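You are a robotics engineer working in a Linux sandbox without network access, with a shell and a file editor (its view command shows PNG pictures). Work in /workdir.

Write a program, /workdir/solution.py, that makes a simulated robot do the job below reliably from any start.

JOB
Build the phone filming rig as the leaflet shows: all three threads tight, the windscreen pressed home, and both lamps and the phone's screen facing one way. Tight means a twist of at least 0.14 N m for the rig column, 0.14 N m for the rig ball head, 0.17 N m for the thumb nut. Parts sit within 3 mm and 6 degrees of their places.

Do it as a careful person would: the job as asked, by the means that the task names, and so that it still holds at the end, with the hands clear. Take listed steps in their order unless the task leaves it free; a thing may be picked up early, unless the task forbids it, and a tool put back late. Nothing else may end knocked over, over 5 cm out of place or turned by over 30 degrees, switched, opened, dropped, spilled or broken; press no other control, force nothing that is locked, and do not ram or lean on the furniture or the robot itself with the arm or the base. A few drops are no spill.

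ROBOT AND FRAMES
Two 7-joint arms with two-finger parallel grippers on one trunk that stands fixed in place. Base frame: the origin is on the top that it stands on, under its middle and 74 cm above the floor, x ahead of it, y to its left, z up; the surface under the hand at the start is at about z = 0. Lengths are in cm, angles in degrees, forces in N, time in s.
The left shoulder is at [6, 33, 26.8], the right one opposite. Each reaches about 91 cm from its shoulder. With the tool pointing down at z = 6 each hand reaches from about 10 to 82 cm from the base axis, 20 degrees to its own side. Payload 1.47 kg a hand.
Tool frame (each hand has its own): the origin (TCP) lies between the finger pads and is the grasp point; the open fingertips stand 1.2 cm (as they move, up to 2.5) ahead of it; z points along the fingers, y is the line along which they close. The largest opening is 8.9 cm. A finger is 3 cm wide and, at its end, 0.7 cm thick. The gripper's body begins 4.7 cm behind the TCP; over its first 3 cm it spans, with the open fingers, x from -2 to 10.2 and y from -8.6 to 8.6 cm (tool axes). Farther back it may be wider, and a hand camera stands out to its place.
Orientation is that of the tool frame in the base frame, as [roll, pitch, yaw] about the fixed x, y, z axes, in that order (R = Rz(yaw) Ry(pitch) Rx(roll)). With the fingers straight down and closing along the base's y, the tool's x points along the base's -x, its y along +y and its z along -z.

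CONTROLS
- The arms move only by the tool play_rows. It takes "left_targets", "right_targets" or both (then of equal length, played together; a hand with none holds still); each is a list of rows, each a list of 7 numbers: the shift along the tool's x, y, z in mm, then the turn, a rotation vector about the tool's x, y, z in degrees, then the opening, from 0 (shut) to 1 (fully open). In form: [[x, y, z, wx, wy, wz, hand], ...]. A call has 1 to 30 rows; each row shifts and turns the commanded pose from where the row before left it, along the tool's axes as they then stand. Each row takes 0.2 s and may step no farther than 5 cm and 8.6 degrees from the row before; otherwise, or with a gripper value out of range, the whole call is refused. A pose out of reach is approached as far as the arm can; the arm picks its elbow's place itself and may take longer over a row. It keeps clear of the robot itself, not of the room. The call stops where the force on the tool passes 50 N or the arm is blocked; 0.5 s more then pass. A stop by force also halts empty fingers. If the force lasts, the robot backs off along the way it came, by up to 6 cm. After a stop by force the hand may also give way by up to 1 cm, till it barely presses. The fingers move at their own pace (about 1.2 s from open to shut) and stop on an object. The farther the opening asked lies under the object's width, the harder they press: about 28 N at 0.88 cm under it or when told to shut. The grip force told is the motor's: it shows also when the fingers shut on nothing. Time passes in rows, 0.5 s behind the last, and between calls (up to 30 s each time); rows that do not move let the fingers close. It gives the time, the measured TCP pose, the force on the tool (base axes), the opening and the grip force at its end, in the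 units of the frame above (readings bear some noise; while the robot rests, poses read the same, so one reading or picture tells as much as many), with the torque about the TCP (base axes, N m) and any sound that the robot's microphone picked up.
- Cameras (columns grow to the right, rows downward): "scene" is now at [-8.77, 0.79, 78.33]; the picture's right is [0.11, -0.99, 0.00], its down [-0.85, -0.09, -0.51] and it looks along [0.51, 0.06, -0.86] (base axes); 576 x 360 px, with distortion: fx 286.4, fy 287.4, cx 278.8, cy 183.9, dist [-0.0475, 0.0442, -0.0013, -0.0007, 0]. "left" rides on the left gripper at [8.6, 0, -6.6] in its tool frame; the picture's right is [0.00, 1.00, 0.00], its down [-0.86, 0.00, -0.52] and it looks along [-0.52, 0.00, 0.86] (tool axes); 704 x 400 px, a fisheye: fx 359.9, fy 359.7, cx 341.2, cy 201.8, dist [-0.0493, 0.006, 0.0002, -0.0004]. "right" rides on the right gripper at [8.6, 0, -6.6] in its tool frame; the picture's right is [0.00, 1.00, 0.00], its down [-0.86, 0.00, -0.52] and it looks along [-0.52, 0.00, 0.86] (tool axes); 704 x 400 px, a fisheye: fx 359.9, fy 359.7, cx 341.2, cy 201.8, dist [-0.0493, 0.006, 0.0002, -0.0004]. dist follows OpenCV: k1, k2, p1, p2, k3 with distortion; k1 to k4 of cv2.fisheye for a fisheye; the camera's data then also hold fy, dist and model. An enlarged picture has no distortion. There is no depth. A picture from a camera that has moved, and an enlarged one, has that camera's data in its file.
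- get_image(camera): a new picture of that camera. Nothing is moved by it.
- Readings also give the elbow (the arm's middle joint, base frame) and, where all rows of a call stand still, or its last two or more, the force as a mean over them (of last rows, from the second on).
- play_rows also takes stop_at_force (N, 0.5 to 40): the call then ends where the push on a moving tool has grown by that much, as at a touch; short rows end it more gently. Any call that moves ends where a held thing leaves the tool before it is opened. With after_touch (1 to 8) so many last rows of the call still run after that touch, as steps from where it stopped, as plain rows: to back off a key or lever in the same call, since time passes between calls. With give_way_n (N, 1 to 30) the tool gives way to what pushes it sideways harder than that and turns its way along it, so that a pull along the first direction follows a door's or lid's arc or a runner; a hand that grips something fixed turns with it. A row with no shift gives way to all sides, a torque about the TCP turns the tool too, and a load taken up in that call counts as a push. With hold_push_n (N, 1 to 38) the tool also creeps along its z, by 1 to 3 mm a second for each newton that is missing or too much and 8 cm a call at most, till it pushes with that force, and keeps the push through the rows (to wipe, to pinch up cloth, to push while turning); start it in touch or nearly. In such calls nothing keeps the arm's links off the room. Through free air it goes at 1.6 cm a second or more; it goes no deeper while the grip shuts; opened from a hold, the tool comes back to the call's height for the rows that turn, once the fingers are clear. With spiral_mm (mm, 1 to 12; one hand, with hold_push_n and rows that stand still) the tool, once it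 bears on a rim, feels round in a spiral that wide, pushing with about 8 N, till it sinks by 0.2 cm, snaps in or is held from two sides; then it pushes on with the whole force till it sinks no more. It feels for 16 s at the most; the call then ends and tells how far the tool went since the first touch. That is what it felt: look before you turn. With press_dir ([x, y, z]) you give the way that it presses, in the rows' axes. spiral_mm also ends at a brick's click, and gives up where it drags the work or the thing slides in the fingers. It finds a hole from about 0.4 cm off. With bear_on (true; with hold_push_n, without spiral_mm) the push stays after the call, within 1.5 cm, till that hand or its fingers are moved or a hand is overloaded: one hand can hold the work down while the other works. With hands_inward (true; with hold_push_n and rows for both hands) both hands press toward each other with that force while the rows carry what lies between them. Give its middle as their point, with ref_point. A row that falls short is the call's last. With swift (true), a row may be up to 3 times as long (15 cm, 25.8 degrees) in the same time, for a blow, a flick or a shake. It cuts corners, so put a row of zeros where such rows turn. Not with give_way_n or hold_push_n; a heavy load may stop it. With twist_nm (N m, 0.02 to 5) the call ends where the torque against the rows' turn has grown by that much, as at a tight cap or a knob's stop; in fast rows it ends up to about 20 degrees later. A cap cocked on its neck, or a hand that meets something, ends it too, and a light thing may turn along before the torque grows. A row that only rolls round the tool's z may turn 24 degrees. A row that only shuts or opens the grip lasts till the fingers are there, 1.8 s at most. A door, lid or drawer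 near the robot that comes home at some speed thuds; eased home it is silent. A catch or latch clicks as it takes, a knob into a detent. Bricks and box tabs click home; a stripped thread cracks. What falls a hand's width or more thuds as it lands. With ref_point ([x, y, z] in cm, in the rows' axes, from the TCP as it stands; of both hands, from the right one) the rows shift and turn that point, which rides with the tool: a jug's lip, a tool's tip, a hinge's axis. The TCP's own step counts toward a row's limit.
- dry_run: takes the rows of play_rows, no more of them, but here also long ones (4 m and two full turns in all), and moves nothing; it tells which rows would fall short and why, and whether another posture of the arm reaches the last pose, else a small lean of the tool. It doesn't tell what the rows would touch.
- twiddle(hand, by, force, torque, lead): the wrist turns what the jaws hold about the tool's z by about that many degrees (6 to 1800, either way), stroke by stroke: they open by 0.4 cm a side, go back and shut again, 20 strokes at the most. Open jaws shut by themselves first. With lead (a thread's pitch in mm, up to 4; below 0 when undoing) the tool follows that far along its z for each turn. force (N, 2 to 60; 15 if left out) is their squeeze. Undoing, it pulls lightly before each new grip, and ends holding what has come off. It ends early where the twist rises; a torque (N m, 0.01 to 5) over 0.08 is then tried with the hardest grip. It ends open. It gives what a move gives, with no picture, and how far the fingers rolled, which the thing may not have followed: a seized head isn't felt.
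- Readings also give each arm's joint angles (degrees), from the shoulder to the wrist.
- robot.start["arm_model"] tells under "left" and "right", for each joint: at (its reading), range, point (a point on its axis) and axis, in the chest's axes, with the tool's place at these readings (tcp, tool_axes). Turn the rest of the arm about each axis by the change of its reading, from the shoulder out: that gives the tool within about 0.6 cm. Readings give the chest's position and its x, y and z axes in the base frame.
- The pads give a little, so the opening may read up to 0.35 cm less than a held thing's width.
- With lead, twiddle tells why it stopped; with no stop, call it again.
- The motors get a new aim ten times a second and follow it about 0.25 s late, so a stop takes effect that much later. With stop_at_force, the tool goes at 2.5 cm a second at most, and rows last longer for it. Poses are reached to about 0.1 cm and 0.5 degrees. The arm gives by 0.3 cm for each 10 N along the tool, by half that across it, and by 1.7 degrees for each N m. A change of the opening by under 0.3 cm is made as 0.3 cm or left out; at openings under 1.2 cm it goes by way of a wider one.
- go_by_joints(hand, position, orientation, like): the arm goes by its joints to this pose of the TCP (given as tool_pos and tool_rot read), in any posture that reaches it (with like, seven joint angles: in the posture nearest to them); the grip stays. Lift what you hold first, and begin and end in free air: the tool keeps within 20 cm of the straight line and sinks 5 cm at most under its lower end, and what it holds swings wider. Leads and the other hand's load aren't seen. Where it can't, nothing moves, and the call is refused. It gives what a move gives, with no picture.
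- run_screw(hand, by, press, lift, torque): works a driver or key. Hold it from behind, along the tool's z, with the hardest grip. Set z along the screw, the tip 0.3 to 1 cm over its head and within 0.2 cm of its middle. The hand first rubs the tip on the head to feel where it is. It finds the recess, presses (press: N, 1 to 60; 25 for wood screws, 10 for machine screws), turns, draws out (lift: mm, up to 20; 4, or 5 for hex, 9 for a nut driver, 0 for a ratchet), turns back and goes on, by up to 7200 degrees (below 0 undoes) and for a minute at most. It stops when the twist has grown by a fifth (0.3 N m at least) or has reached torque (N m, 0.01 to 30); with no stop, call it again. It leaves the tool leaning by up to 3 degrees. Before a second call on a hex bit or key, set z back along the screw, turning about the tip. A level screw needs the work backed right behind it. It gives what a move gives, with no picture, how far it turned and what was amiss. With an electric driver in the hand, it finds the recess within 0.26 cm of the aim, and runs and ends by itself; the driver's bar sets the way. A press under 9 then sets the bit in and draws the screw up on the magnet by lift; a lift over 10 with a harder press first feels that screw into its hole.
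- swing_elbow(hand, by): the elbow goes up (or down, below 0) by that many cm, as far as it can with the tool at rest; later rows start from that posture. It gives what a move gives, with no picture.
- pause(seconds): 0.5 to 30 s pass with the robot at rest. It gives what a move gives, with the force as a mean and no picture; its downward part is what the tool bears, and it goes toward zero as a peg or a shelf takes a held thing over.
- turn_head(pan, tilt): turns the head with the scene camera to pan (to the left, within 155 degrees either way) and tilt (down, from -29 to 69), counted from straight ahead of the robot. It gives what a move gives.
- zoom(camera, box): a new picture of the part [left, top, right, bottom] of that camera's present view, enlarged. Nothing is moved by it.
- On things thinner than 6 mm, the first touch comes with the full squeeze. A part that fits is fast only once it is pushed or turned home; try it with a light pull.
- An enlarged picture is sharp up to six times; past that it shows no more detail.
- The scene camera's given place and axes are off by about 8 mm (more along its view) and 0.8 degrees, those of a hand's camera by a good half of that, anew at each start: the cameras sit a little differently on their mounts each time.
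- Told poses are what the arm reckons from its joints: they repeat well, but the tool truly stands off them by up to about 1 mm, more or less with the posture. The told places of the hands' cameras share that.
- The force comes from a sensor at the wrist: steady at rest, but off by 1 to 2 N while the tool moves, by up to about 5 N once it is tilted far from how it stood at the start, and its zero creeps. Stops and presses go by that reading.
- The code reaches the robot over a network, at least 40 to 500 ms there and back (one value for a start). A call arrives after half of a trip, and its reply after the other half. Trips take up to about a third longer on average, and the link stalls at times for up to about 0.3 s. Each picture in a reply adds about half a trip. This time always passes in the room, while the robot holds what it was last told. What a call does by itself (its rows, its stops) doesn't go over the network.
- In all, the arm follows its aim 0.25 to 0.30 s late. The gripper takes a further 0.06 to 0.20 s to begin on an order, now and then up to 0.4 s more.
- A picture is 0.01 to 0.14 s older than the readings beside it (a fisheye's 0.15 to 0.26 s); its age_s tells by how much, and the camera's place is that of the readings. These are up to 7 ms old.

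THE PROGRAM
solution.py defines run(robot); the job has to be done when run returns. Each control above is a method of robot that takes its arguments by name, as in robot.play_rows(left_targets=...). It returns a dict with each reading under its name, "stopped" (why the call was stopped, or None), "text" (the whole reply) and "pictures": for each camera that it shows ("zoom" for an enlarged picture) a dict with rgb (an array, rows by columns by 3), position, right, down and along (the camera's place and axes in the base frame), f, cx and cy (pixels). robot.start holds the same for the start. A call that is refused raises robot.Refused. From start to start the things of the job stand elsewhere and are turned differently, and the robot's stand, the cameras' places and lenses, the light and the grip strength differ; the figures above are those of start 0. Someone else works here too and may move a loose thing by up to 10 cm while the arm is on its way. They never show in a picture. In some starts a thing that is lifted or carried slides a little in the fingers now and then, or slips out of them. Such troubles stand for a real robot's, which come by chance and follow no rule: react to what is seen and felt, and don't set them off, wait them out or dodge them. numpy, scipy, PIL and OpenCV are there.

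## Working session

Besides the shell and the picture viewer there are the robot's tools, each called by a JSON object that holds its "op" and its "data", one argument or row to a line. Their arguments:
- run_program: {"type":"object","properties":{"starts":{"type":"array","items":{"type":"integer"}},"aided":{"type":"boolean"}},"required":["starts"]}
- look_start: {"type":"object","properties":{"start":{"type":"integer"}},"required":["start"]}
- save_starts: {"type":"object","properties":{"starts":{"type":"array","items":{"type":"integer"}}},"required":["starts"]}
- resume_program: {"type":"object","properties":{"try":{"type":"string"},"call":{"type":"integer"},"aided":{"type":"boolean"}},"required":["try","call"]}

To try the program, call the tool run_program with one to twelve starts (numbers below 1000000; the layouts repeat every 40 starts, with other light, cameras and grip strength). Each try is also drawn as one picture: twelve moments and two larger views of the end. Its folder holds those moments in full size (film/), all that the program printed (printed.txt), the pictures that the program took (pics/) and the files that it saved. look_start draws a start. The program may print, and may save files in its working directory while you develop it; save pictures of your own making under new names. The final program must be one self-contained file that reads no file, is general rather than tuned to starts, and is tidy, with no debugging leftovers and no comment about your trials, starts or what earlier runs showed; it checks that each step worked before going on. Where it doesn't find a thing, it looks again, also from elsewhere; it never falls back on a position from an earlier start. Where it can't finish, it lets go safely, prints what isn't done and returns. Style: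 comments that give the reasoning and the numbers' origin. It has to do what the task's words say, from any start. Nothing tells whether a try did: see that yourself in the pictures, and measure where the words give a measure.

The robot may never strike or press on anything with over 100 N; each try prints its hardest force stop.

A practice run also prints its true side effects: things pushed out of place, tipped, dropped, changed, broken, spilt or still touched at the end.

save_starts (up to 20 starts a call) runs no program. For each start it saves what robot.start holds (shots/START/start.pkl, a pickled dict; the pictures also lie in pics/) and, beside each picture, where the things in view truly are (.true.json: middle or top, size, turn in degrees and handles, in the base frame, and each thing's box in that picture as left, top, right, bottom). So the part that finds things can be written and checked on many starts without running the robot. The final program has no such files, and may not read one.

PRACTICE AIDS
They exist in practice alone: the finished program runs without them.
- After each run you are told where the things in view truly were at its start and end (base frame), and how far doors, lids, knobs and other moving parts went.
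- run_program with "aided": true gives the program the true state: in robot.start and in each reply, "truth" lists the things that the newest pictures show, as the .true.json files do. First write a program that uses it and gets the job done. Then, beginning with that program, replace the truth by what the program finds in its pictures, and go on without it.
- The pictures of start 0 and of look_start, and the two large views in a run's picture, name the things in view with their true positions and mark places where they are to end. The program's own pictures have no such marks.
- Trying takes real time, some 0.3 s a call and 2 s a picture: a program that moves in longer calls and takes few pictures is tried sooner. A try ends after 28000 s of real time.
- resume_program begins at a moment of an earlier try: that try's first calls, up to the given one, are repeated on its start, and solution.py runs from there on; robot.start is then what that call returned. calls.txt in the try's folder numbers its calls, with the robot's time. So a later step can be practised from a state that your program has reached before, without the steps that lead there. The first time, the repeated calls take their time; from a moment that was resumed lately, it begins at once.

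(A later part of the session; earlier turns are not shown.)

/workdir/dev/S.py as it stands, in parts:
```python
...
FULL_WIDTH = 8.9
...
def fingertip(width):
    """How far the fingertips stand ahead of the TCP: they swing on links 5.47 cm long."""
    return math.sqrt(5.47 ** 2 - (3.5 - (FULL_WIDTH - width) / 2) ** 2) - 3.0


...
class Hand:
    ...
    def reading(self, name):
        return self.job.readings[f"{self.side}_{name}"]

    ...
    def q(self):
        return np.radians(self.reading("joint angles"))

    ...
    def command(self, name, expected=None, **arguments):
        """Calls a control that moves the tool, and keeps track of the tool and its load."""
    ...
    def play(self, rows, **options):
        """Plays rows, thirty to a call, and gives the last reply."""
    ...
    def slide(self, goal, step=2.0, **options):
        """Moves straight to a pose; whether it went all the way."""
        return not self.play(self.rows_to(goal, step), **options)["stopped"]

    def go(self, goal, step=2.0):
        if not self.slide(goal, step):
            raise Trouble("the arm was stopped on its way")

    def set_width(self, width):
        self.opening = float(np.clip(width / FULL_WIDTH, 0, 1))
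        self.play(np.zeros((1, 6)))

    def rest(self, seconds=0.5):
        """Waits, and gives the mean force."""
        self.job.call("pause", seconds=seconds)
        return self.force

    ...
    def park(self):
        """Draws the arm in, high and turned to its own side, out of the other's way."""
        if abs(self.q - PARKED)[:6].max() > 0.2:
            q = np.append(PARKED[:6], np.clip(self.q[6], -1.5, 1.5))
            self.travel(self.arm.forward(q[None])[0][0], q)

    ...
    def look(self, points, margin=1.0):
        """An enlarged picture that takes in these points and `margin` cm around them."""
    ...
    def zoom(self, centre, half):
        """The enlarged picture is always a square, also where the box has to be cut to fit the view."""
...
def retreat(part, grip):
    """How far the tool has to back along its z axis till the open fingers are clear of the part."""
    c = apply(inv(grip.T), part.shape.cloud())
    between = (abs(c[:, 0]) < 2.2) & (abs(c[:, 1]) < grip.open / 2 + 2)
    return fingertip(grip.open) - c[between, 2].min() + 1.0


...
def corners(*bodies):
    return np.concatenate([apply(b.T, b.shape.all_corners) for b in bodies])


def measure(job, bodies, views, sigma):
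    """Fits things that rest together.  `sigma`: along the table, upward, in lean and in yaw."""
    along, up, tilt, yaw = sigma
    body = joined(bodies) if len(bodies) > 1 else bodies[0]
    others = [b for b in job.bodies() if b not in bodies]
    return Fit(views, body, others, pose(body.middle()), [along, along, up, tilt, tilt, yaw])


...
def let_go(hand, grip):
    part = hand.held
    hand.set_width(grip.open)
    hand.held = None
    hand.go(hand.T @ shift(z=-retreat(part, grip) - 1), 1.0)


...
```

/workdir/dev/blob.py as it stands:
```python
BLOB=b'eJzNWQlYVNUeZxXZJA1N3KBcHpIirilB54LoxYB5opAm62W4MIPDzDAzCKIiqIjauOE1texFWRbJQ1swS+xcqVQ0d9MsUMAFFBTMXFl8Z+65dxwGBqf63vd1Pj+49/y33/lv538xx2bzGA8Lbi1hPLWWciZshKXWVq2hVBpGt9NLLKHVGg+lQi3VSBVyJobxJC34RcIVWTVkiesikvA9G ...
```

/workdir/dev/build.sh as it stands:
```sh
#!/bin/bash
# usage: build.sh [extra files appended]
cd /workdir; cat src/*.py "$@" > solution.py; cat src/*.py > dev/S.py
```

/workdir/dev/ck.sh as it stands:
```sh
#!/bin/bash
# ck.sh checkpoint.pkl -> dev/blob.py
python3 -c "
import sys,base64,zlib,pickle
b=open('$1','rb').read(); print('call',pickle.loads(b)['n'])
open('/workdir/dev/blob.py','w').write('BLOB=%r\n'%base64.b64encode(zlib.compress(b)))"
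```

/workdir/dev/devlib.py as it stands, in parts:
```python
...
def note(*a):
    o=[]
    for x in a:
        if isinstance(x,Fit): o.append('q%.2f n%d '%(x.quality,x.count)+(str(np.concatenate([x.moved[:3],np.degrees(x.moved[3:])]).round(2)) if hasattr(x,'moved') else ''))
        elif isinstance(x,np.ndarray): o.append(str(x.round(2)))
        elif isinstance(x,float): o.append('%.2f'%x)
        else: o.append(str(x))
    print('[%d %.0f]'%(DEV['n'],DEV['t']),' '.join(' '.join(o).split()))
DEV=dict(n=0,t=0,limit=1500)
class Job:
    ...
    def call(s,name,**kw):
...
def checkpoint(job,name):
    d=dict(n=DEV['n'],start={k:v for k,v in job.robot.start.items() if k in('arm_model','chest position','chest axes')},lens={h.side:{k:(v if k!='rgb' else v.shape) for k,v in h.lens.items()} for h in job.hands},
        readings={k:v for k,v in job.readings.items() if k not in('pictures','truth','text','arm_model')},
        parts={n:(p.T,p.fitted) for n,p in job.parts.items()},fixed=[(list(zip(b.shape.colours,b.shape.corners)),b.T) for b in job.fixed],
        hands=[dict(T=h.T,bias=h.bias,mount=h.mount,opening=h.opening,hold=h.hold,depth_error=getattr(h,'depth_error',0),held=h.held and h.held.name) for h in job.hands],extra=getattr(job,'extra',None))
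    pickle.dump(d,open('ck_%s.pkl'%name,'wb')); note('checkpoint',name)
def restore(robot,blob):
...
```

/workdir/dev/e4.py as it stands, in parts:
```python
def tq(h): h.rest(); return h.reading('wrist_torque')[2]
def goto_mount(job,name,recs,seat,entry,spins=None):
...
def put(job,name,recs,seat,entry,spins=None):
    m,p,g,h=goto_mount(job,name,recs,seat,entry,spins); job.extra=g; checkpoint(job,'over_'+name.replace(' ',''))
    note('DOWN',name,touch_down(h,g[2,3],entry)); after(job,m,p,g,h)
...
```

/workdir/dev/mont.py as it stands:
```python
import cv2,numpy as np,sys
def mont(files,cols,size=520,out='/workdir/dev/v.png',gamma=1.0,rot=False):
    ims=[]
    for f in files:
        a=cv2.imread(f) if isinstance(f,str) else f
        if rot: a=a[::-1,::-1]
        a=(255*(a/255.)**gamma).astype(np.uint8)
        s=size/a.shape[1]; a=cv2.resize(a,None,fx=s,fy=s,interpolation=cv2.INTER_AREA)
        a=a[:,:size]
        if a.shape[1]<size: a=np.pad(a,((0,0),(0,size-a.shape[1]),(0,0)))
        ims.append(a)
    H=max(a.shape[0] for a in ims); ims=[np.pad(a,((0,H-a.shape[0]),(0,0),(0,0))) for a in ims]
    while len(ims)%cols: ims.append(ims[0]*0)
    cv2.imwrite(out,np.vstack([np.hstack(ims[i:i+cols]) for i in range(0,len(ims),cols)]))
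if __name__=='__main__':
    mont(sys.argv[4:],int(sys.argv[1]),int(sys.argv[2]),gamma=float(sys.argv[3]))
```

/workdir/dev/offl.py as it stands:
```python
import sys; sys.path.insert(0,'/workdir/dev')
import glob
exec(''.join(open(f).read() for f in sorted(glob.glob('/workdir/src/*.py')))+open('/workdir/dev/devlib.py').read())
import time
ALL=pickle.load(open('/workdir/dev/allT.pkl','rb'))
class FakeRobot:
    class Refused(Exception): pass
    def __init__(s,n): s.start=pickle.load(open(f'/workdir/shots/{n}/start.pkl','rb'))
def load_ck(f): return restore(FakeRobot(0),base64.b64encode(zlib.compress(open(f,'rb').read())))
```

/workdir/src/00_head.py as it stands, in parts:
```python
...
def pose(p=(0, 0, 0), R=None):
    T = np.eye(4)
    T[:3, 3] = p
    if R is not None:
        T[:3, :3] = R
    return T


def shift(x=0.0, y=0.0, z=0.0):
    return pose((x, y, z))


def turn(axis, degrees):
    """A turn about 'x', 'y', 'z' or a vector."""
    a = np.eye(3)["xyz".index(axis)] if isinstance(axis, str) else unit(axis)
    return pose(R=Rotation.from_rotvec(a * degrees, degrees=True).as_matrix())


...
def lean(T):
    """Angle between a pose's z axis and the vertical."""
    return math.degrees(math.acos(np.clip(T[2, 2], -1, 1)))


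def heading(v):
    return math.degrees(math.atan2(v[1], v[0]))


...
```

```bash
cd /workdir && cat runs/016_start0/printed.txt | tail -90
```

```text
[318 631] receiver ball head q0.64 n601 [-0.07 -0.02 -0. -0.17 0.04 -0.3 ]
[322 635] hold bar q1.00 n113 [-0.04 0. 0.06 -0.07 0.04 -0. ] 0.06
[323 636] checkpoint over_bar
[328 649] stopped: stopped in row 15 (left hand): the force on the tool changed by as much as was asked; the commanded pose now lies on the row's line, as far along as the tool got
[328 649] stop -0.03 [0. 0.3 0.3]
[328 649] DOWN bar -0.03
[332 653] SITS bar q0.99 n174 [ 0.09 -0.01 -0.08 0.25 -0.47 -0.17]
[332 653] checkpoint bar
[332 653] PLAN nut right 1.15 2.40 [ 65. 54. -0. 69. 0. 57. -86.] [ 51. 8. -0. 115. 0. 57. -39.]
[340 666] see nut q0.68 n99 [ 0.14 0.07 0.01 0.01 -0.01 0.58]
[344 672] take nut q0.76 n213 [ 0.01 0.03 0.04 -0.01 -0.03 0.06] 0.81
[348 678] width 2.44 27.80 [-0.4 -0.3 0. ]
[350 679] hold nut q0.95 n79 [-0.07 0.01 0.02 -0.06 -0.41 0.02] 0.07
[352 682] lifted 2.44 [-0.5 -0.5 -0.7]
[359 692] receiver ball head q0.97 n492 [ 0.11 0.03 -0.01 0.01 0.01 0.04]
[363 697] hold nut q0.95 n81 [-0.04 0.01 0.05 0.01 -0.37 0.01] 0.07
[365 700] q7 -168.70
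[368 704] stopped: stopped in row 8 (right hand): the force on the tool changed by as much as was asked; the commanded pose now lies on the row's line, as far along as the tool got
[369 705] touch 0.59 [-1.3 1.2 0.6]
[370 708] turn 0.57 [-2.6 1.9 3.9] [-0.03, -0.08, -0.01] -90.50
[371 712] turn 0.54 [-3.8 0.6 4.2] [0.01, -0.01, -0.01] -10.00
[372 715] turn 0.52 [-3.4 1.2 4.7] [-0.04, 0.02, 0.01] 70.60
[373 718] turn 0.49 [-4.2 0.5 5.8] [-0.07, 0.09, 0.01] 149.90
[375 720] pull 0.56 [-3.7 1.3 4. ]
[377 722] pull 0.63 [-3.3 1.9 2.5]
[379 724] pull 0.70 [-3.3 1.9 2.5]
[381 726] pull 0.50 [-2.6 2.5 0.8]
[385 731] recentred [-0.3 -0.1 -0.4]
[387 733] centre [-3. 0.1 0.4] [0.05, -0.02, -0.02]
[391 741] centre [ 0.1 2.4 -0.4] [0.05, -0.09, -0.03]
[395 748] centre [-3.2 -1. 0.5] [0.12, -0.03, -0.02]
[398 819] ['head pan, tilt: [6.3, 59.3]', 'fingers rolled: 1170.0', 'strokes: 7'] [37.57 5.63 18.44]
[399 864] stopped: the twist at the wrist rose to the torque asked for
[399 864] ['fingers rolled: 490.0', 'strokes: 5', 'stopped: the twist at the wrist rose to the torque asked for'] [37.68 5.6 18.32]
[414 882] twist [0.12, 0.13, 0.1, 0.1, 0.1, 0.09] [-0.8 -0.5 -0.2]
[418 887] SITS nut q0.86 n112 [ 0.03 0.03 0.09 -0.5 0.7 -0.09]
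[418 887] checkpoint nut
[418 887] PLAN lamp 1 left 2.11 2.20 [55. 37. 0. 93. -0. 50. 7.] [ 53. 11. -0. 105. 0. 64. -37.]
[426 902] see lamp 1 q0.97 n238 [-0.03 0. 0.03 -0.03 0.02 -0.3 ]
[430 908] take lamp 1 q0.98 n466 [ 0. 0.01 0.02 0.08 0.04 -0.11] 0.99
[434 914] width 2.20 28.10 [0. 0.5 0. ]
[436 915] hold lamp 1 q1.00 n87 [-0.12 0.02 0.02 -0.12 0.44 0.02] 0.09
[438 918] lifted 2.20 [-0.2 0.3 -0.9]
[445 926] receiver bar q0.99 n233 [-0.07 -0. 0.1 -0.32 0.1 -7.79]
[449 930] hold lamp 1 q1.00 n76 [-0.05 -0. 0.07 0.01 -0.2 -0.13] 0.09
[450 932] checkpoint over_lamp1
[455 944] stopped: stopped in row 14 (left hand): the force on the tool changed by as much as was asked; the commanded pose now lies on the row's line, as far along as the tool got
[455 944] stop 0.02 [0.3 0.1 1.7]
[455 944] DOWN lamp 1 0.02
[459 948] SITS lamp 1 q1.00 n117 [ 0.05 -0.02 -0.11 -0.06 0.3 -0.38]
[459 948] PLAN lamp 2 right 0.36 5.80 [ 32. 23. 0. 116. -0. 41. 21.] [ 57. 32. 0. 74. -0. 73. -114.]
[466 962] see lamp 2 q0.99 n220 [ 0.09 0.09 0.02 0.13 0.07 -0.33]
[470 969] take lamp 2 q0.96 n569 [-0.01 0.01 0.02 -0.19 -0.01 0.04] 0.94
[474 975] width 5.80 27.30 [-0.6 -0.1 0.1]
[476 976] hold lamp 2 q0.87 n293 [-0.21 -0. 0.07 -0.49 1.58 -0.2 ] 0.14
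[478 980] lifted 5.80 [-1. -0.2 -1.6]
[485 989] receiver bar q0.98 n318 [ 0.08 -0.01 0.07 0.1 0.02 0.1 ]
[489 993] hold lamp 2 q0.90 n294 [-0.09 0. 0.1 -0.09 -0.07 -0.05] 0.14
[490 994] checkpoint over_lamp2
[495 1006] stopped: stopped in row 14 (right hand): the force on the tool changed by as much as was asked; the commanded pose now lies on the row's line, as far along as the tool got
[495 1006] stop 0.04 [-0.2 1. 1.6]
[495 1006] DOWN lamp 2 0.04
[499 1011] SITS lamp 2 q0.92 n361 [ 0.06 0.03 -0.07 0.03 1.25 -0.27]
[499 1011] PLAN microphone left 0.12 1.90 [ 70. 20. -0. 119. 0. 41. -37.] [ 48. -2. -0. 120. -0. 63. -50.]
[507 1028] see microphone q0.99 n210 [-0.02 0.04 0.04 0.02 0.11 -0.07]
[510 1032] take microphone q0.99 n428 [-0.04 0.02 0.08 -0.19 -0.18 -0.08] 1.00
[514 1039] width 1.88 27.50 [-0.3 0.3 0.4]
[516 1040] hold microphone q1.00 n119 [ 0.06 0.02 -0.06 0.22 0.13 -0.11] -0.08
[518 1043] lifted 1.88 [-0.4 0.3 -0.2]
[526 1053] receiver bar q0.99 n237 [-0.07 -0.01 -0.05 -0.15 0.05 -0.17]
[530 1057] hold microphone q1.00 n60 [ 0.06 0. -0.07 -0.05 -0.09 0.05] -0.08
[531 1058] checkpoint over_microphone
[536 1071] stopped: stopped in row 17 (left hand): the force on the tool changed by as much as was asked; the commanded pose now lies on the row's line, as far along as the tool got
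[536 1071] stop -0.06 [0. 0.4 1. ]
[536 1071] DOWN microphone -0.06
[540 1076] SITS microphone q0.98 n128 [-0. -0.01 -0.05 -0.05 0.28 -0.41]
[540 1076] PLAN cradle left 0.44 0.42 [ 69. 53. -0. 63. 0. 64. 102.] [ 32. -14. 0. 132. 0. 62. -66.]
[545 1083] see cradle q0.98 n219 [-0. 0.03 0.13 -0.11 0.03 -0.4 ]
[549 1091] take cradle q0.98 n374 [-0. 0.01 0.01 0.03 -0.04 0.01] 1.00
[553 1097] width 0.40 25.90 [-0.1 0.5 0.4]
[555 1098] hold cradle q0.99 n74 [-0.01 0.01 0.07 -0. 0.04 0.11] 0.06
[557 1102] lifted 0.40 [-0.3 0.3 -0.2]
[566 1115] receiver bar q0.97 n261 [-0.04 -0.01 0.03 0.07 0.01 0.03]
[570 1119] hold cradle q1.00 n76 [-0.06 -0. 0.11 -0.06 0.03 0.25] 0.06
[571 1120] checkpoint over_cradle
[576 1133] stopped: stopped in row 17 (left hand): the force on the tool changed by as much as was asked; the commanded pose now lies on the row's line, as far along as the tool got
[576 1133] stop -0.03 [ 0. -0.2 1.3]
[576 1133] DOWN cradle -0.03
[580 1137] SITS cradle q0.99 n118 [ 0.03 0.05 -0.05 -0.03 0.18 0.38]
[580 1137] checkpoint feet
```

View /workdir/runs/016_start0/film.png

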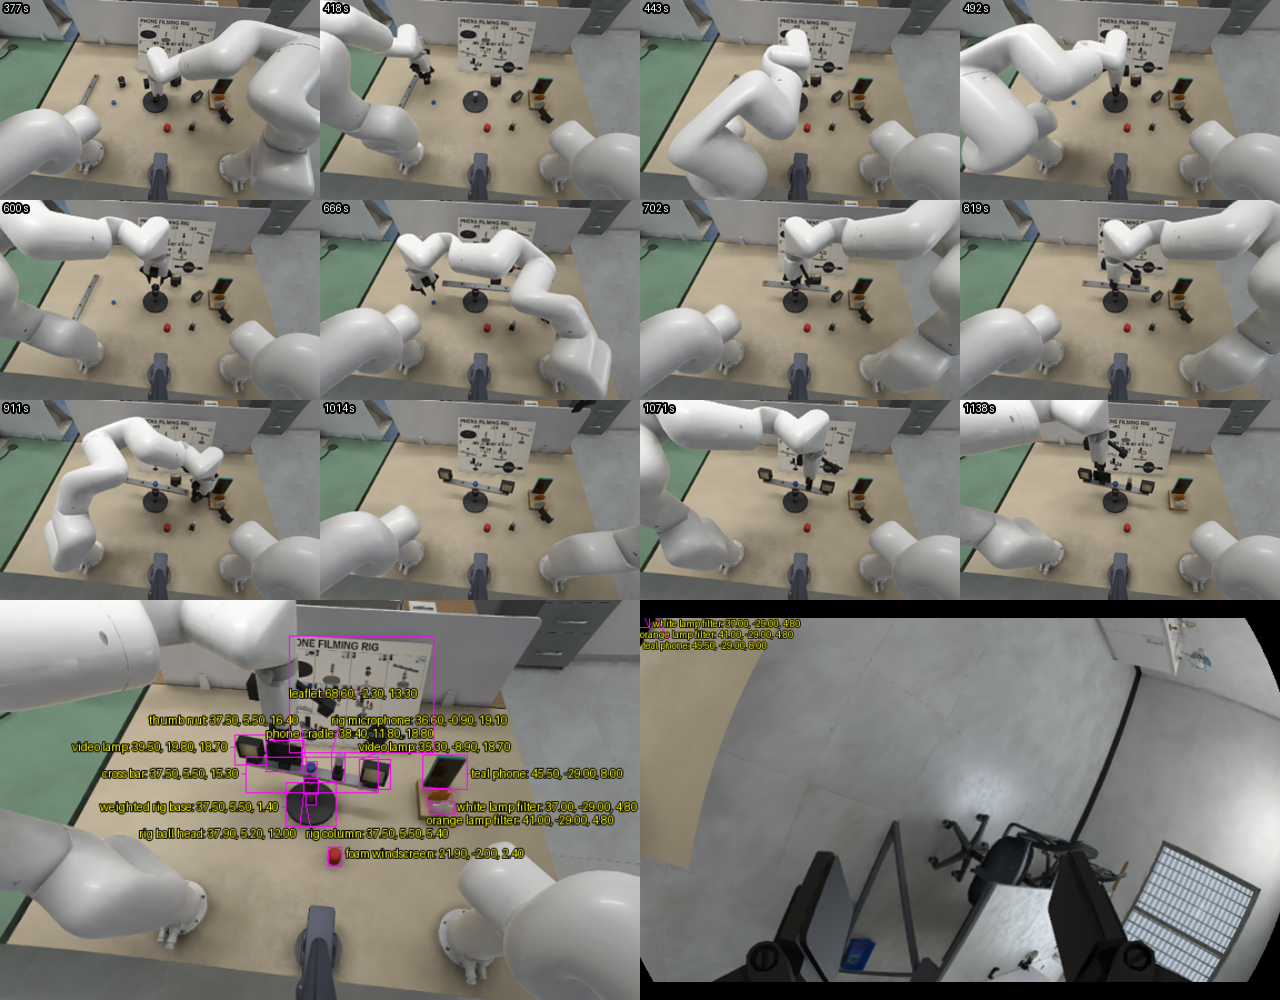

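```bash
cd /workdir && sed -n 395,418p runs/016_start0/calls.txt | cut -c1-260; ls runs/004_start0 runs/004_start0/pics runs/005_start0/pics runs/006_start0/pics | head -80
```

```text
395 748.4 s pause
396 749.7 s play_rows
397 753.4 s play_rows
398 818.6 s twiddle
399 864.5 s twiddle
400 867.4 s play_rows
401 868.6 s pause
402 870.1 s play_rows
403 871.0 s play_rows
404 872.2 s pause
405 873.0 s play_rows
406 874.2 s pause
407 875.1 s play_rows
408 876.3 s pause
409 877.1 s play_rows
410 878.3 s pause
411 879.2 s play_rows
412 880.4 s pause
413 881.3 s play_rows
414 882.5 s pause
415 883.8 s play_rows
416 885.6 s play_rows
417 886.8 s pause
418 887.0 s zoom
runs/004_start0:
calls.txt
film
film.png
leaf.pkl
leaf.png
leafz.pkl
leafz.png
pics
printed.txt
scene.pkl
scene.png
scz.pkl
scz.png
solution.py

runs/004_start0/pics:
000_left.json
000_left.png
000_right.json
000_right.png
000_scene.json
000_scene.png
003_right.json
003_right.png
004_zoom.json
004_zoom.png
008_scene.json
008_scene.png
009_zoom.json
009_zoom.png

runs/005_start0/pics:
000_left.json
000_left.png
000_right.json
000_right.png
000_scene.json
000_scene.png
003_right.json
003_right.png
004_zoom.json
004_zoom.png
005_zoom.json
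005_zoom.png
006_zoom.json
006_zoom.png
007_zoom.json
007_zoom.png
008_zoom.json
008_zoom.png
010_zoom.json
010_zoom.png
011_zoom.json
011_zoom.png
012_zoom.json
012_zoom.png

runs/006_start0/pics:
000_left.json
000_left.png
000_right.json
000_right.png
000_scene.json
000_scene.png
003_zoom.json
003_zoom.png
004_zoom.json
004_zoom.png
```

```bash
cd /workdir && python3 dev/pv.py 016 3 460 340 344 350 359 418 445 2>&1 | tail -3
```

```text
(no output)
```

View /workdir/dev/v.png

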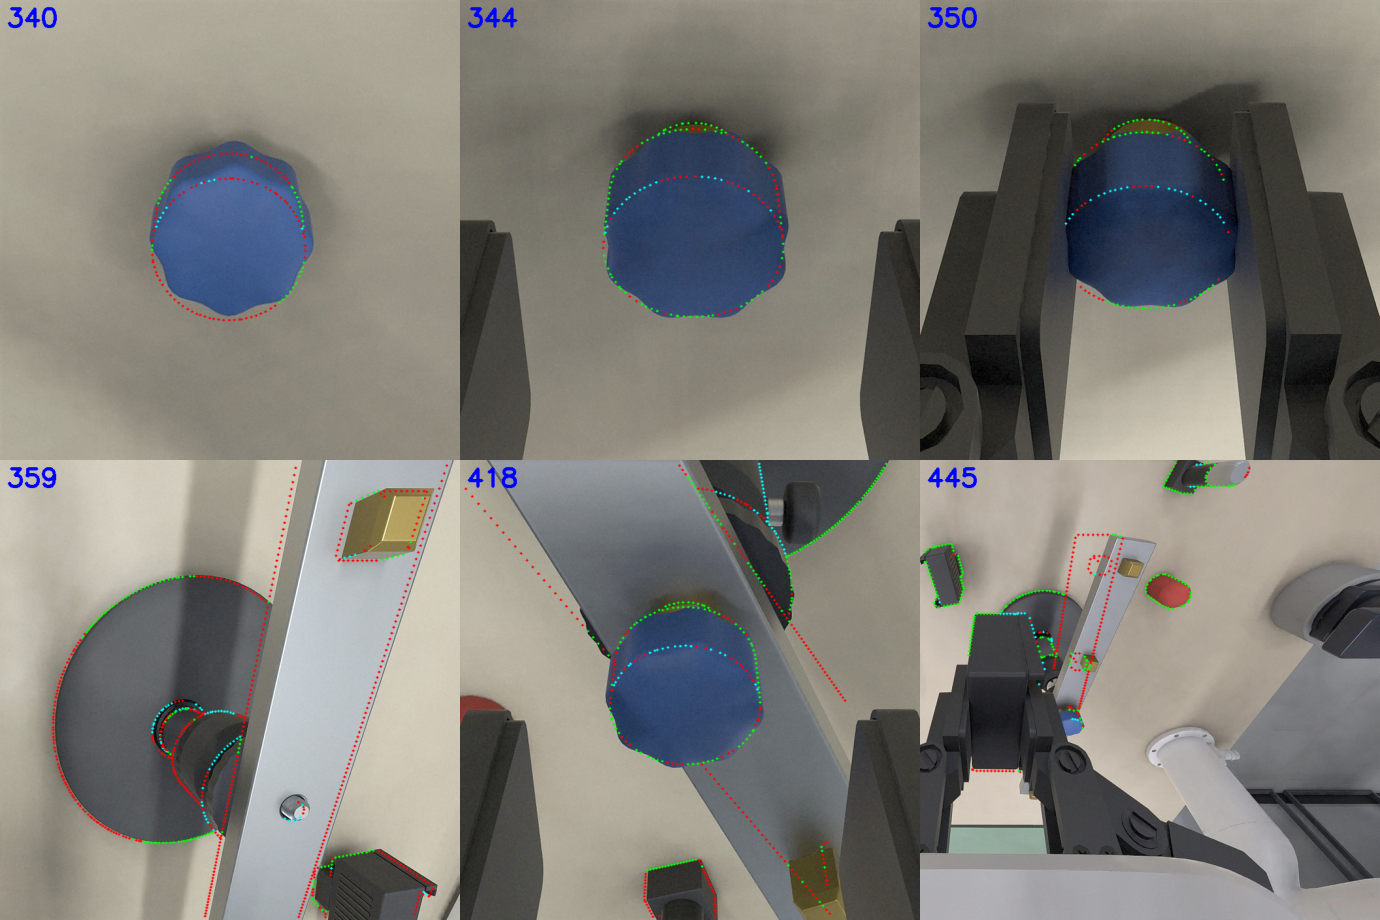

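```bash
cd /workdir && dev/ck.sh runs/016_start0/ck_nut.pkl && cat > dev/e6.py <<'EOF'
def run(robot):
    job=restore(robot,BLOB); P=job.parts; DEV['limit']=DEV['n']+250
    h=job.hands[1]; p=P['nut']; B=P['bar']
    def seebar():
        v=h.look(corners(p),5); f=measure(job,[B],[v],(.1,.1,.2,6)); B.T=f.T; note('bar',f,heading(B.T[:3,0]))
    seebar()
    top=h.T.copy(); down=shift(z=1.45+.8-.8)@pose(p.T[:3,3],top[:3,:3])@shift(z=.8-fingertip(2.4))
    h.go(down); note('at',h.T[:3,3],np.degrees(h.q[6]))
    for i in range(6):
        t0=tq(h); h.set_width(0); t=tq(h)-t0; note('close',heading(h.T[:3,0]),h.width,t,h.force); h.set_width(3.6); h.go(h.T@turn('z',-9))
    t0=tq(h); h.set_width(0)
    for i in range(16):
        h.play([[0,0,0,0,0,1]]*2); note('turn',2*i+2,h.width,tq(h)-t0,h.reading('wrist_torque'),h.force,h.reading('grip_force'))
    h.set_width(3.6); h.go(top); seebar()
    h.go(down)
    for k in range(2):
        rr=h.command('twiddle',hand=h.side,by=180,force=28,lead=1.25,torque=.22); note(rr['text'].split('\n')[-3:],h.T[:3,3],h.width); h.opening=h.width/FULL_WIDTH
    h.go(top); seebar()
EOF
dev/build.sh dev/devlib.py dev/blob.py dev/e4.py dev/e6.py
```

```text
call 418
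```

{"op": "resume_program", "data": {
  "try": "016_start0",
  "call": 418,
  "aided": true
}}

```text
start 0: the program ran to its end; ended at 1001 s after 77 calls; force stops 0; side effects: none; picture: runs/017_start0/film.png
truly, at the start (base frame, cm): cross bar middle [36.6, 45.3, 1.2], turned 174.0 degrees; video lamp middle [40.8, -16.7, 3.4], turned -48.0 degrees; white lamp filter middle [37.0, -29.0, 4.8], turned -90.0 degrees; video lamp middle [50.4, -5.0, 3.4], turned 101.0 degrees; orange lamp filter middle [41.0, -29.0, 4.8], turned -90.0 degrees; phone cradle middle [31.1, -31.3, 3.5], turned 33.0 degrees; teal phone middle [45.5, -29.0, 8.0], turned -90.0 degrees; rig microphone middle [23.9, -14.5, 3.8], turned 164.0 degrees; rig column middle [50.0, 14.0, 1.2], turned -153.0 degrees; rig ball head middle [46.7, 35.0, 1.9], turned 157.0 degrees; thumb nut middle [34.0, 28.3, 1.1], turned -29.0 degrees; foam windscreen middle [26.0, 2.8, 1.7], turned 155.0 degrees; leaflet middle [68.6, -2.3, 13.3], turned -90.0 degrees; weighted rig base middle [37.5, 5.5, 1.4], turned -90.0 degrees
truly, at the end (base frame, cm): cross bar middle [37.5, 5.5, 15.3], turned 84.0 degrees; video lamp middle [40.8, -16.7, 3.4], turned -48.0 degrees; white lamp filter middle [37.0, -29.0, 4.8], turned -90.0 degrees; video lamp middle [50.4, -5.0, 3.4], turned 101.0 degrees; orange lamp filter middle [41.0, -29.0, 4.8], turned -90.0 degrees; phone cradle middle [31.1, -31.3, 3.5], turned 33.0 degrees; teal phone middle [45.5, -29.0, 8.0], turned -90.0 degrees; rig microphone middle [23.9, -14.5, 3.8], turned 164.0 degrees; rig column middle [37.5, 5.5, 5.4], turned -104.0 degrees; rig ball head middle [37.9, 5.2, 12.0], turned -34.0 degrees; thumb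 nut middle [37.5, 5.5, 16.4], turned -164.0 degrees; foam windscreen middle [21.9, -2.0, 2.4], turned 0.0 degrees; weighted rig base middle [37.5, 5.5, 1.4], turned -90.0 degrees; leaflet middle [68.6, -2.3, 13.3], turned -90.0 degrees
[420 888] bar q0.98 n250 [ 0.02 0.02 0.11 -0.17 0.09 -7.69] 81.81
[421 890] at [37.64 5.57 18.48] -2.70
[424 894] close 56.51 2.36 -0.02 [-0.6 -0.6 0.6]
[429 900] close 65.52 2.44 0.00 [-0.2 -0.3 0. ]
[434 906] close 74.52 2.44 0.01 [-1.4 0. -0.2]
[439 913] close 83.52 2.36 0.04 [-0.3 -0.1 -0.3]
[444 919] close 92.52 2.24 0.00 [-0.3 -0.4 -0.3]
[449 925] close 101.52 2.40 -0.02 [-1.2 -0.2 -0.1]
[455 933] turn 2 2.44 0.17 [0.1, -0.15, 0.15] [-0.7 -0.6 -0.6] 28.20
[457 935] turn 4 2.44 0.14 [0.13, -0.21, 0.12] [-0.5 0. -0.2] 28.30
[459 937] turn 6 2.40 0.14 [0.11, -0.2, 0.12] [-0.8 2.7 -0.6] 27.80
[461 939] turn 8 2.40 0.12 [0.08, -0.14, 0.1] [-0.8 0.7 -0.4] 27.60
[463 942] turn 10 2.40 0.11 [0.08, -0.12, 0.09] [-0.6 0.5 -0.5] 27.60
[465 944] turn 12 2.36 0.11 [0.06, -0.14, 0.09] [-0.8 2.7 -0.4] 27.40
[467 946] turn 14 2.32 0.10 [0.13, -0.15, 0.08] [-0.7 2.4 -0.3] 28.10
[469 948] turn 16 2.32 0.01 [0.17, -0.09, -0.01] [-0.8 2.7 -0.2] 28.20
[471 951] turn 18 2.28 0.10 [-0.01, -0.12, 0.08] [-0.5 3. -0.2] 29.20
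[473 953] turn 20 2.24 0.19 [0.08, -0.07, 0.17] [-0.9 -0.3 -0.6] 27.70
[475 955] turn 22 2.24 0.24 [0.1, -0.1, 0.22] [-0.8 -0.7 -0.5] 28.50
[477 958] turn 24 2.28 0.25 [0.09, -0.09, 0.23] [-0.7 -0.7 -0.3] 27.80
[479 960] turn 26 2.28 0.25 [0.09, -0.11, 0.23] [-0.9 -0.5 -0.7] 28.10
[481 962] turn 28 2.28 0.25 [0.05, -0.14, 0.23] [-1.1 -0.5 -0.3] 27.80
[483 964] turn 30 2.28 0.27 [0.1, -0.06, 0.25] [-1. 0.9 -0.3] 28.00
[485 967] turn 32 2.28 0.26 [0.0, -0.13, 0.24] [-0.7 0. -0.1] 27.90
[489 971] bar q1.00 n214 [-0. -0.02 0. -0.07 0.08 -0.06] 81.75
[491 985] stopped: the twist at the wrist rose to the torque asked for
[491 985] ['fingers rolled: 1.0', 'strokes: 2', 'stopped: the twist at the wrist rose to the torque asked for'] [37.62 5.63 18.51] 3.68
[492 998] stopped: the twist at the wrist rose to the torque asked for
[492 998] ['fingers rolled: 1.0', 'strokes: 2', 'stopped: the twist at the wrist rose to the torque asked for'] [37.64 5.63 18.5 ] 3.64
[495 1001] bar q0.98 n172 [ 0.01 -0.02 0.01 -0.05 0.06 1.88] 83.63
```

```bash
cd /workdir && dev/ck.sh runs/016_start0/ck_feet.pkl && cat > dev/e7.py <<'EOF'
def run(robot):
    job=restore(robot,BLOB); P=job.parts; DEV['limit']=DEV['n']+450
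    m,p,g,h=goto_mount(job,'windscreen',['bar','microphone'],shift(z=4.5),3.1); z=P['microphone'].T[2,3]; H=lambda:(h.T@h.hold)[2,3]-z
    job.extra=g; checkpoint(job,'over_wind')
    F=h.rest()
    for i in range(30):
        h.go(shift(z=-.2)@h.T,.1); f=h.rest()-F; note('down',H(),f,h.width)
        if f[2]>6: break
    let_go(h,m.grip); p.T=P['microphone'].T@shift(z=H()-retreat(p,m.grip)-1)
    f=measure(job,[p],[h.look(corners(p),2)],(.2,.6,3,.01)); p.T=f.T; note('SITS',f,p.T[2,3]-z); checkpoint(job,'wind_on')
    h.go(shift(z=2)@h.T); h.set_width(0); h.rest(1); F=h.rest(); tip=lambda:h.T[2,3]-fingertip(0)-4.7-z
    h.slide(shift(z=-4)@h.T,.1,stop_at_force=2); note('touch',tip(),h.rest()-F)
    for i in range(30):
        r=h.play([[0,0,.5,0,0,0]]*3); f=h.rest()-F; note('press',tip(),f,[l for l in r['text'].split('\n') if 'sound' in l or 'hear' in l])
        if f[2]>36: break
    h.go(shift(z=5)@h.T); h.set_width(6)
    f=measure(job,[p],[h.look(corners(p),2)],(.2,.8,3,.01)); p.T=f.T; note('SITS',f,p.T[2,3]-z); checkpoint(job,'wind')
    put(job,'white filter',['bar','lamp 2'],shift(0,-1.2,2.0),4.7)
    put(job,'phone',['bar','cradle'],shift(0,0,2.2),4.8)
    put(job,'orange filter',['bar','lamp 1'],shift(0,-1.2,2.0),4.7)
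    for h in job.hands: h.park()
    job.call('zoom',camera='scene',box=[200,80,400,205]) if 0 else robot.zoom(camera='scene',box=[190,90,390,215])
EOF
dev/build.sh dev/devlib.py dev/blob.py dev/e4.py dev/e7.py; python3 - <<'EOF'
import sys; sys.path.insert(0,'dev')
from offl import *
job=load_ck('runs/016_start0/ck_feet.pkl')
for n,p in job.parts.items(): print(n,p.T[:3,3].round(2),round(heading(p.T[:3,0]),1),round(lean(p.T),1))
EOF
```

```text
call 580
bar [37.51  5.48 14.25] -98.3 0.4
lamp 1 [35.46 -8.86 15.31] -98.7 0.3
white filter [ 37.  -29.    1.6] -90.0 0.0
lamp 2 [39.66 19.88 15.4 ] -98.4 0.8
orange filter [ 41.  -29.    1.6] -90.0 0.0
cradle [38.45 11.87 15.4 ] -97.9 0.3
phone [ 45.5 -29.    0.6] -90.0 0.0
microphone [36.59 -0.86 15.39] 171.2 0.3
column [37.64  5.54  2.01] -0.3 0.1
ball head [37.63  5.55  8.01] -0.3 0.1
nut [37.62  5.55 15.36] -90.3 0.1
windscreen [21.99 -1.92  0.08] -179.7 0.1
base [37.64  5.54  0.01] -0.3 0.1
```

{"op": "resume_program", "data": {
  "try": "016_start0",
  "call": 580,
  "aided": true
}}

```text
start 0: the program ran to its end; ended at 1469 s after 233 calls; force stops 0; side effects: none; picture: runs/018_start0/film.png
truly, at the start (base frame, cm): cross bar middle [36.6, 45.3, 1.2], turned 174.0 degrees; video lamp middle [40.8, -16.7, 3.4], turned -48.0 degrees; white lamp filter middle [37.0, -29.0, 4.8], turned -90.0 degrees; video lamp middle [50.4, -5.0, 3.4], turned 101.0 degrees; orange lamp filter middle [41.0, -29.0, 4.8], turned -90.0 degrees; phone cradle middle [31.1, -31.3, 3.5], turned 33.0 degrees; teal phone middle [45.5, -29.0, 8.0], turned -90.0 degrees; rig microphone middle [23.9, -14.5, 3.8], turned 164.0 degrees; rig column middle [50.0, 14.0, 1.2], turned -153.0 degrees; rig ball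 head middle [46.7, 35.0, 1.9], turned 157.0 degrees; thumb nut middle [34.0, 28.3, 1.1], turned -29.0 degrees; foam windscreen middle [26.0, 2.8, 1.7], turned 155.0 degrees; leaflet middle [68.6, -2.3, 13.3], turned -90.0 degrees; weighted rig base middle [37.5, 5.5, 1.4], turned -90.0 degrees
truly, at the end (base frame, cm): cross bar middle [37.5, 5.5, 15.3], turned 82.0 degrees; video lamp middle [35.5, -8.9, 18.7], turned -97.0 degrees; white lamp filter middle [38.2, 20.0, 20.5], turned -97.0 degrees; video lamp middle [39.3, 19.9, 18.7], turned -97.0 degrees; orange lamp filter middle [34.4, -8.7, 20.5], turned -97.0 degrees; phone cradle middle [38.3, 11.8, 18.8], turned -97.0 degrees; teal phone middle [14.2, 14.7, 0.4], turned -88.0 degrees; rig microphone middle [36.7, -0.9, 19.1], turned 173.0 degrees; rig column middle [37.5, 5.5, 5.4], turned -104.0 degrees; rig ball head middle [37.9, 5.2, 12.0], turned -35.0 degrees; thumb nut middle [37.5, 5.5, 16.4], turned -155.0 degrees; foam windscreen middle [36.7, -0.9, 22.2], turned -15.0 degrees
 white filter q1.00 n33 [ 0.08 0.03 0.21 0.42 0.04 -0.25] 0.12
[713 1317] lifted 0.32 [-0.4 0.7 0.8]
[721 1328] receiver lamp 2 q0.96 n408 [-0.06 -0.07 -0.02 -0. -0.02 0.85]
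[725 1333] hold white filter q0.90 n87 [-0.05 0.01 -0.04 0.37 -0.13 0.11] 0.12
[726 1334] checkpoint over_whitefilter
[732 1352] stopped: stopped in row 15 (left hand): the force on the tool changed by as much as was asked; the commanded pose now lies on the row's line, as far along as the tool got
[732 1352] stop 0.04 [ 1.1 -0.1 1.2]
[732 1352] DOWN white filter 0.04
[736 1357] SITS white filter q0.97 n119 [-0.1 0.06 0.03 -0.16 -0.97 0.18]
[736 1357] PLAN phone right 0.20 0.86 [ 6. -7. 0. 139. 0. 48. -84.] [ 54. 15. -0. 83. 0. 82. -28.]
[742 1368] see phone q0.99 n170 [ 0.07 0.02 0.01 -0.09 -0.13 0.06]
[746 1373] take phone q0.99 n322 [ 0.02 -0.01 0.05 0.01 0.1 0.02] 0.99
[750 1380] width 0.84 28.30 [-0.1 0.1 -0.1]
[752 1381] hold phone q1.00 n78 [-0.18 0. 0.01 0.15 -0.35 0.16] 0.12
[754 1384] lifted 0.84 [-0.5 0.4 -2.4]
[760 1391] receiver cradle q0.92 n360 [ 0.13 0. -0. -0. -0.02 0.05]
[763 1395] hold phone q0.98 n92 [ 0.02 0.01 0.02 -0.16 0.9 -0.01] 0.12
[764 1396] checkpoint over_phone
[767 1402] stopped: stopped in row 10 (right hand): the force on the tool changed by as much as was asked; the commanded pose now lies on the row's line, as far along as the tool got
[767 1402] stop 4.90 [ 0. -0.2 0.5]
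[769 1404] bears 4.78 [ 0.1 -0.3 4. ] [0.05, -0.05, -0.01]
[769 1404] DOWN phone 4.78
[773 1409] SITS phone q0.64 n107 [-0.12 0.04 0.01 -0.12 -0.85 0.27]
[773 1409] PLAN orange filter right 1.87 0.30 [ 6. -8. 0. 152. 0. 37. -83.] [ 41. -19. -0. 133. -0. 66. -41.]
[778 1415] see orange filter q0.91 n133 [ 0.06 0.03 0.04 -0.03 -0.14 0.1 ]
[782 1421] take orange filter q0.94 n277 [ 0.04 -0.01 0.08 -0.01 0.1 -0.03] 0.95
[786 1427] width 0.28 25.10 [-1. 0.1 -0.2]
[788 1428] hold orange filter q0.97 n66 [0.1 0.02 0.06 0.06 0.16 0. ] -0.02
[790 1432] lifted 0.28 [-0.6 0. -0.6]
[796 1437] receiver lamp 1 q0.83 n413 [ 0.01 0.02 0.13 -0.01 0.01 1.09]
[799 1440] hold orange filter q0.97 n77 [ 0.03 -0.01 -0.07 -0.34 -0.6 0.03] -0.02
[800 1441] checkpoint over_orangefilter
[806 1460] stopped: stopped in row 13 (right hand): the force on the tool changed by as much as was asked; the commanded pose now lies on the row's line, as far along as the tool got
[806 1460] stop -0.02 [-0.2 0.4 1. ]
[806 1460] DOWN orange filter -0.02
[810 1464] SITS orange filter q1.00 n93 [-0.01 0.04 0.01 0.17 -0.12 0.3 ]
```

```bash
cd /workdir && sed -n 1,75p runs/018_start0/printed.txt | cut -c1-200; python3 dev/pv.py 018 3 460 746 752 757 760 763 773 2>&1 | tail -3; ls runs/018_start0/p0*.pkl | tr '\n' ' '
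```

```text
[580 0] PLAN windscreen left 0.32 3.40 [ 65. 5. 0. 147. -0. 28. 6.] [ 48. -3. -0. 118. -0. 65. -21.]
[585 1148] see windscreen q1.00 n164 [-0.06 -0.06 0. -0.1 0.14 -0.13]
[589 1154] take windscreen q1.00 n332 [0. 0.01 0.04 0.11 0. 0.11] 1.00
[593 1161] width 2.88 2.40 [-0.2 0.2 1. ]
[595 1162] hold windscreen q0.61 n88 [-0. 0.2 -0.01 -0.4 0.24 -0.01] -0.00
[597 1165] lifted 2.88 [-0.4 0.7 0.3]
[604 1172] receiver microphone q0.92 n290 [ 0.05 -0.03 0.04 0. -0.01 -0.06]
[607 1176] hold windscreen q0.67 n91 [ 0.06 0.04 -0.05 -0.28 0.65 -0.04] -0.00
[608 1177] checkpoint over_wind
[611 1180] down 8.20 [ 0. 0.1 -0.1] 3.36
[613 1183] down 8.00 [ 0.1 0.3 -0.2] 3.36
[615 1185] down 7.80 [ 0. 0.1 -0.3] 3.36
[617 1187] down 7.60 [ 0.2 -0.6 2.3] 3.36
[619 1190] down 7.40 [-0.2 0.2 6. ] 3.36
[621 1192] down 7.64 [ 0.3 -0.6 6.8] 3.36
[625 1197] SITS q0.78 n172 [ 0.63 0.42 0.09 -7.82 13.11 0. ] 7.37
[625 1197] checkpoint wind_on
[632 1214] touch 6.96 [ 0.1 -0.4 0. ]
[634 1217] press 6.81 [ 0.2 -0.3 0.1] []
[636 1219] press 6.66 [ 0.2 -0.2 1.2] []
[638 1222] press 6.51 [ 0.6 -0.3 3.5] []
[640 1224] press 6.36 [ 0.4 -0.2 5.1] []
[642 1226] press 6.51 [ 0.3 -0.3 6.9] []
[644 1229] press 6.36 [-0.2 -0.9 8.7] []
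[646 1231] press 6.46 [-0.3 -1. 9.9] []
[648 1234] press 6.31 [-0.5 -1.2 12.3] []
[650 1236] press 6.16 [-0.7 -1.6 13.6] []
[652 1239] press 6.35 [-1.5 -1.6 15. ] []
[654 1241] press 6.20 [-2.1 -2.1 16.2] []
[656 1244] press 6.05 [-2.3 -1.6 14.8] []
[658 1246] press 5.90 [-2.4 -2. 9.3] []
[660 1249] press 4.90 [-1. -1.6 3. ] []
[662 1251] press 4.75 [-0.9 -1.6 2.8] []
[664 1254] press 4.60 [-0.8 -1.5 3.8] []
[666 1256] press 4.45 [-0.6 -1.7 4.8] ['heard: snap']
[668 1259] press 4.53 [-0.7 -1.6 5.9] []
[670 1261] press 4.38 [-0.9 -1.5 8.3] []
[672 1264] press 4.52 [-1.4 -1.3 9.9] []
[674 1266] press 4.37 [-1.5 -1.5 12.3] []
[676 1269] press 4.51 [-2. -1.7 13.9] []
[678 1271] press 4.36 [-2.3 -1.8 16.5] []
[680 1274] press 4.51 [-2.5 -1.8 18.2] []
[682 1276] press 4.36 [-2.6 -1.9 20.8] []
[684 1279] press 4.52 [-2.8 -1.8 22.2] []
[686 1281] press 4.37 [-3.2 -2.2 25. ] []
[688 1284] press 4.48 [-3.3 -2.4 26.5] []
[690 1286] press 4.33 [-3.5 -2.2 29.1] []
[692 1289] press 4.49 [-3.5 -2.3 30.6] []
[696 1293] SITS q0.98 n150 [ 0.09 0.03 -2.38 4.57 -7.07 0. ] 4.92
[696 1293] checkpoint wind
[696 1293] PLAN white filter left 2.05 0.30 [ 63. 55. -0. 57. -0. 68. -27.] [ 21. -24. 0. 137. 0. 67. -77.]
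[701 1301] see white filter q0.92 n133 [-0.04 0.05 0.12 -0.02 0.1 -0.07]
[705 1307] take white filter q0.93 n248 [-0. -0. 0.01 0.03 -0.04 0.11] 0.94
[709 1313] width 0.28 24.70 [-0.4 0.1 0.6]
[711 1314] hold white filter q1.00 n33 [ 0.08 0.03 0.21 0.42 0.04 -0.25] 0.12
[713 1317] lifted 0.32 [-0.4 0.7 0.8]
[721 1328] receiver lamp 2 q0.96 n408 [-0.06 -0.07 -0.02 -0. -0.02 0.85]
[725 1333] hold white filter q0.90 n87 [-0.05 0.01 -0.04 0.37 -0.13 0.11] 0.12
[726 1334] checkpoint over_whitefilter
[732 1352] stopped: stopped in row 15 (left hand): the force on the tool changed by as much as was asked; the commanded pose now lies on the row's line, as far along as the tool got
[732 1352] stop 0.04 [ 1.1 -0.1 1.2]
[732 1352] DOWN white filter 0.04
[736 1357] SITS white filter q0.97 n119 [-0.1 0.06 0.03 -0.16 -0.97 0.18]
[736 1357] PLAN phone right 0.20 0.86 [ 6. -7. 0. 139. 0. 48. -84.] [ 54. 15. -0. 83. 0. 82. -28.]
[742 1368] see phone q0.99 n170 [ 0.07 0.02 0.01 -0.09 -0.13 0.06]
[746 1373] take phone q0.99 n322 [ 0.02 -0.01 0.05 0.01 0.1 0.02] 0.99
[750 1380] width 0.84 28.30 [-0.1 0.1 -0.1]
[752 1381] hold phone q1.00 n78 [-0.18 0. 0.01 0.15 -0.35 0.16] 0.12
[754 1384] lifted 0.84 [-0.5 0.4 -2.4]
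[760 1391] receiver cradle q0.92 n360 [ 0.13 0. -0. -0. -0.02 0.05]
[763 1395] hold phone q0.98 n92 [ 0.02 0.01 0.02 -0.16 0.9 -0.01] 0.12
[764 1396] checkpoint over_phone
[767 1402] stopped: stopped in row 10 (right hand): the force on the tool changed by as much as was asked; the commanded pose now lies on the row's line, as far along as the tool got
[767 1402] stop 4.90 [ 0. -0.2 0.5]
[769 1404] bears 4.78 [ 0.1 -0.3 4. ] [0.05, -0.05, -0.01]
runs/018_start0/p0585.pkl runs/018_start0/p0589.pkl runs/018_start0/p0595.pkl runs/018_start0/p0601.pkl runs/018_start0/p0604.pkl runs/018_start0/p0607.pkl runs/018_start0/p0625.pkl runs/018_start0/p0696.pkl runs/018_start0/p0701.pkl runs/018_start0/p0705.pkl runs/018_start0/p0711.pkl runs/018_start0/p0718.pkl runs/018_start0/p0721.pkl runs/018_start0/p0725.pkl runs/018_start0/p0736.pkl runs/018_start0/p0742.pkl runs/018_start0/p0746.pkl runs/018_start0/p0752.pkl runs/018_start0/p0757.pkl runs/018_start0/p0760.pkl runs/018_start0/p0763.pkl runs/018_start0/p0773.pkl runs/018_start0/p0778.pkl runs/018_start0/p0782.pkl runs/018_start0/p0788.pkl runs/018_start0/p0793.pkl runs/018_start0/p0796.pkl runs/018_start0/p0799.pkl runs/018_start0/p0810.pkl 
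```

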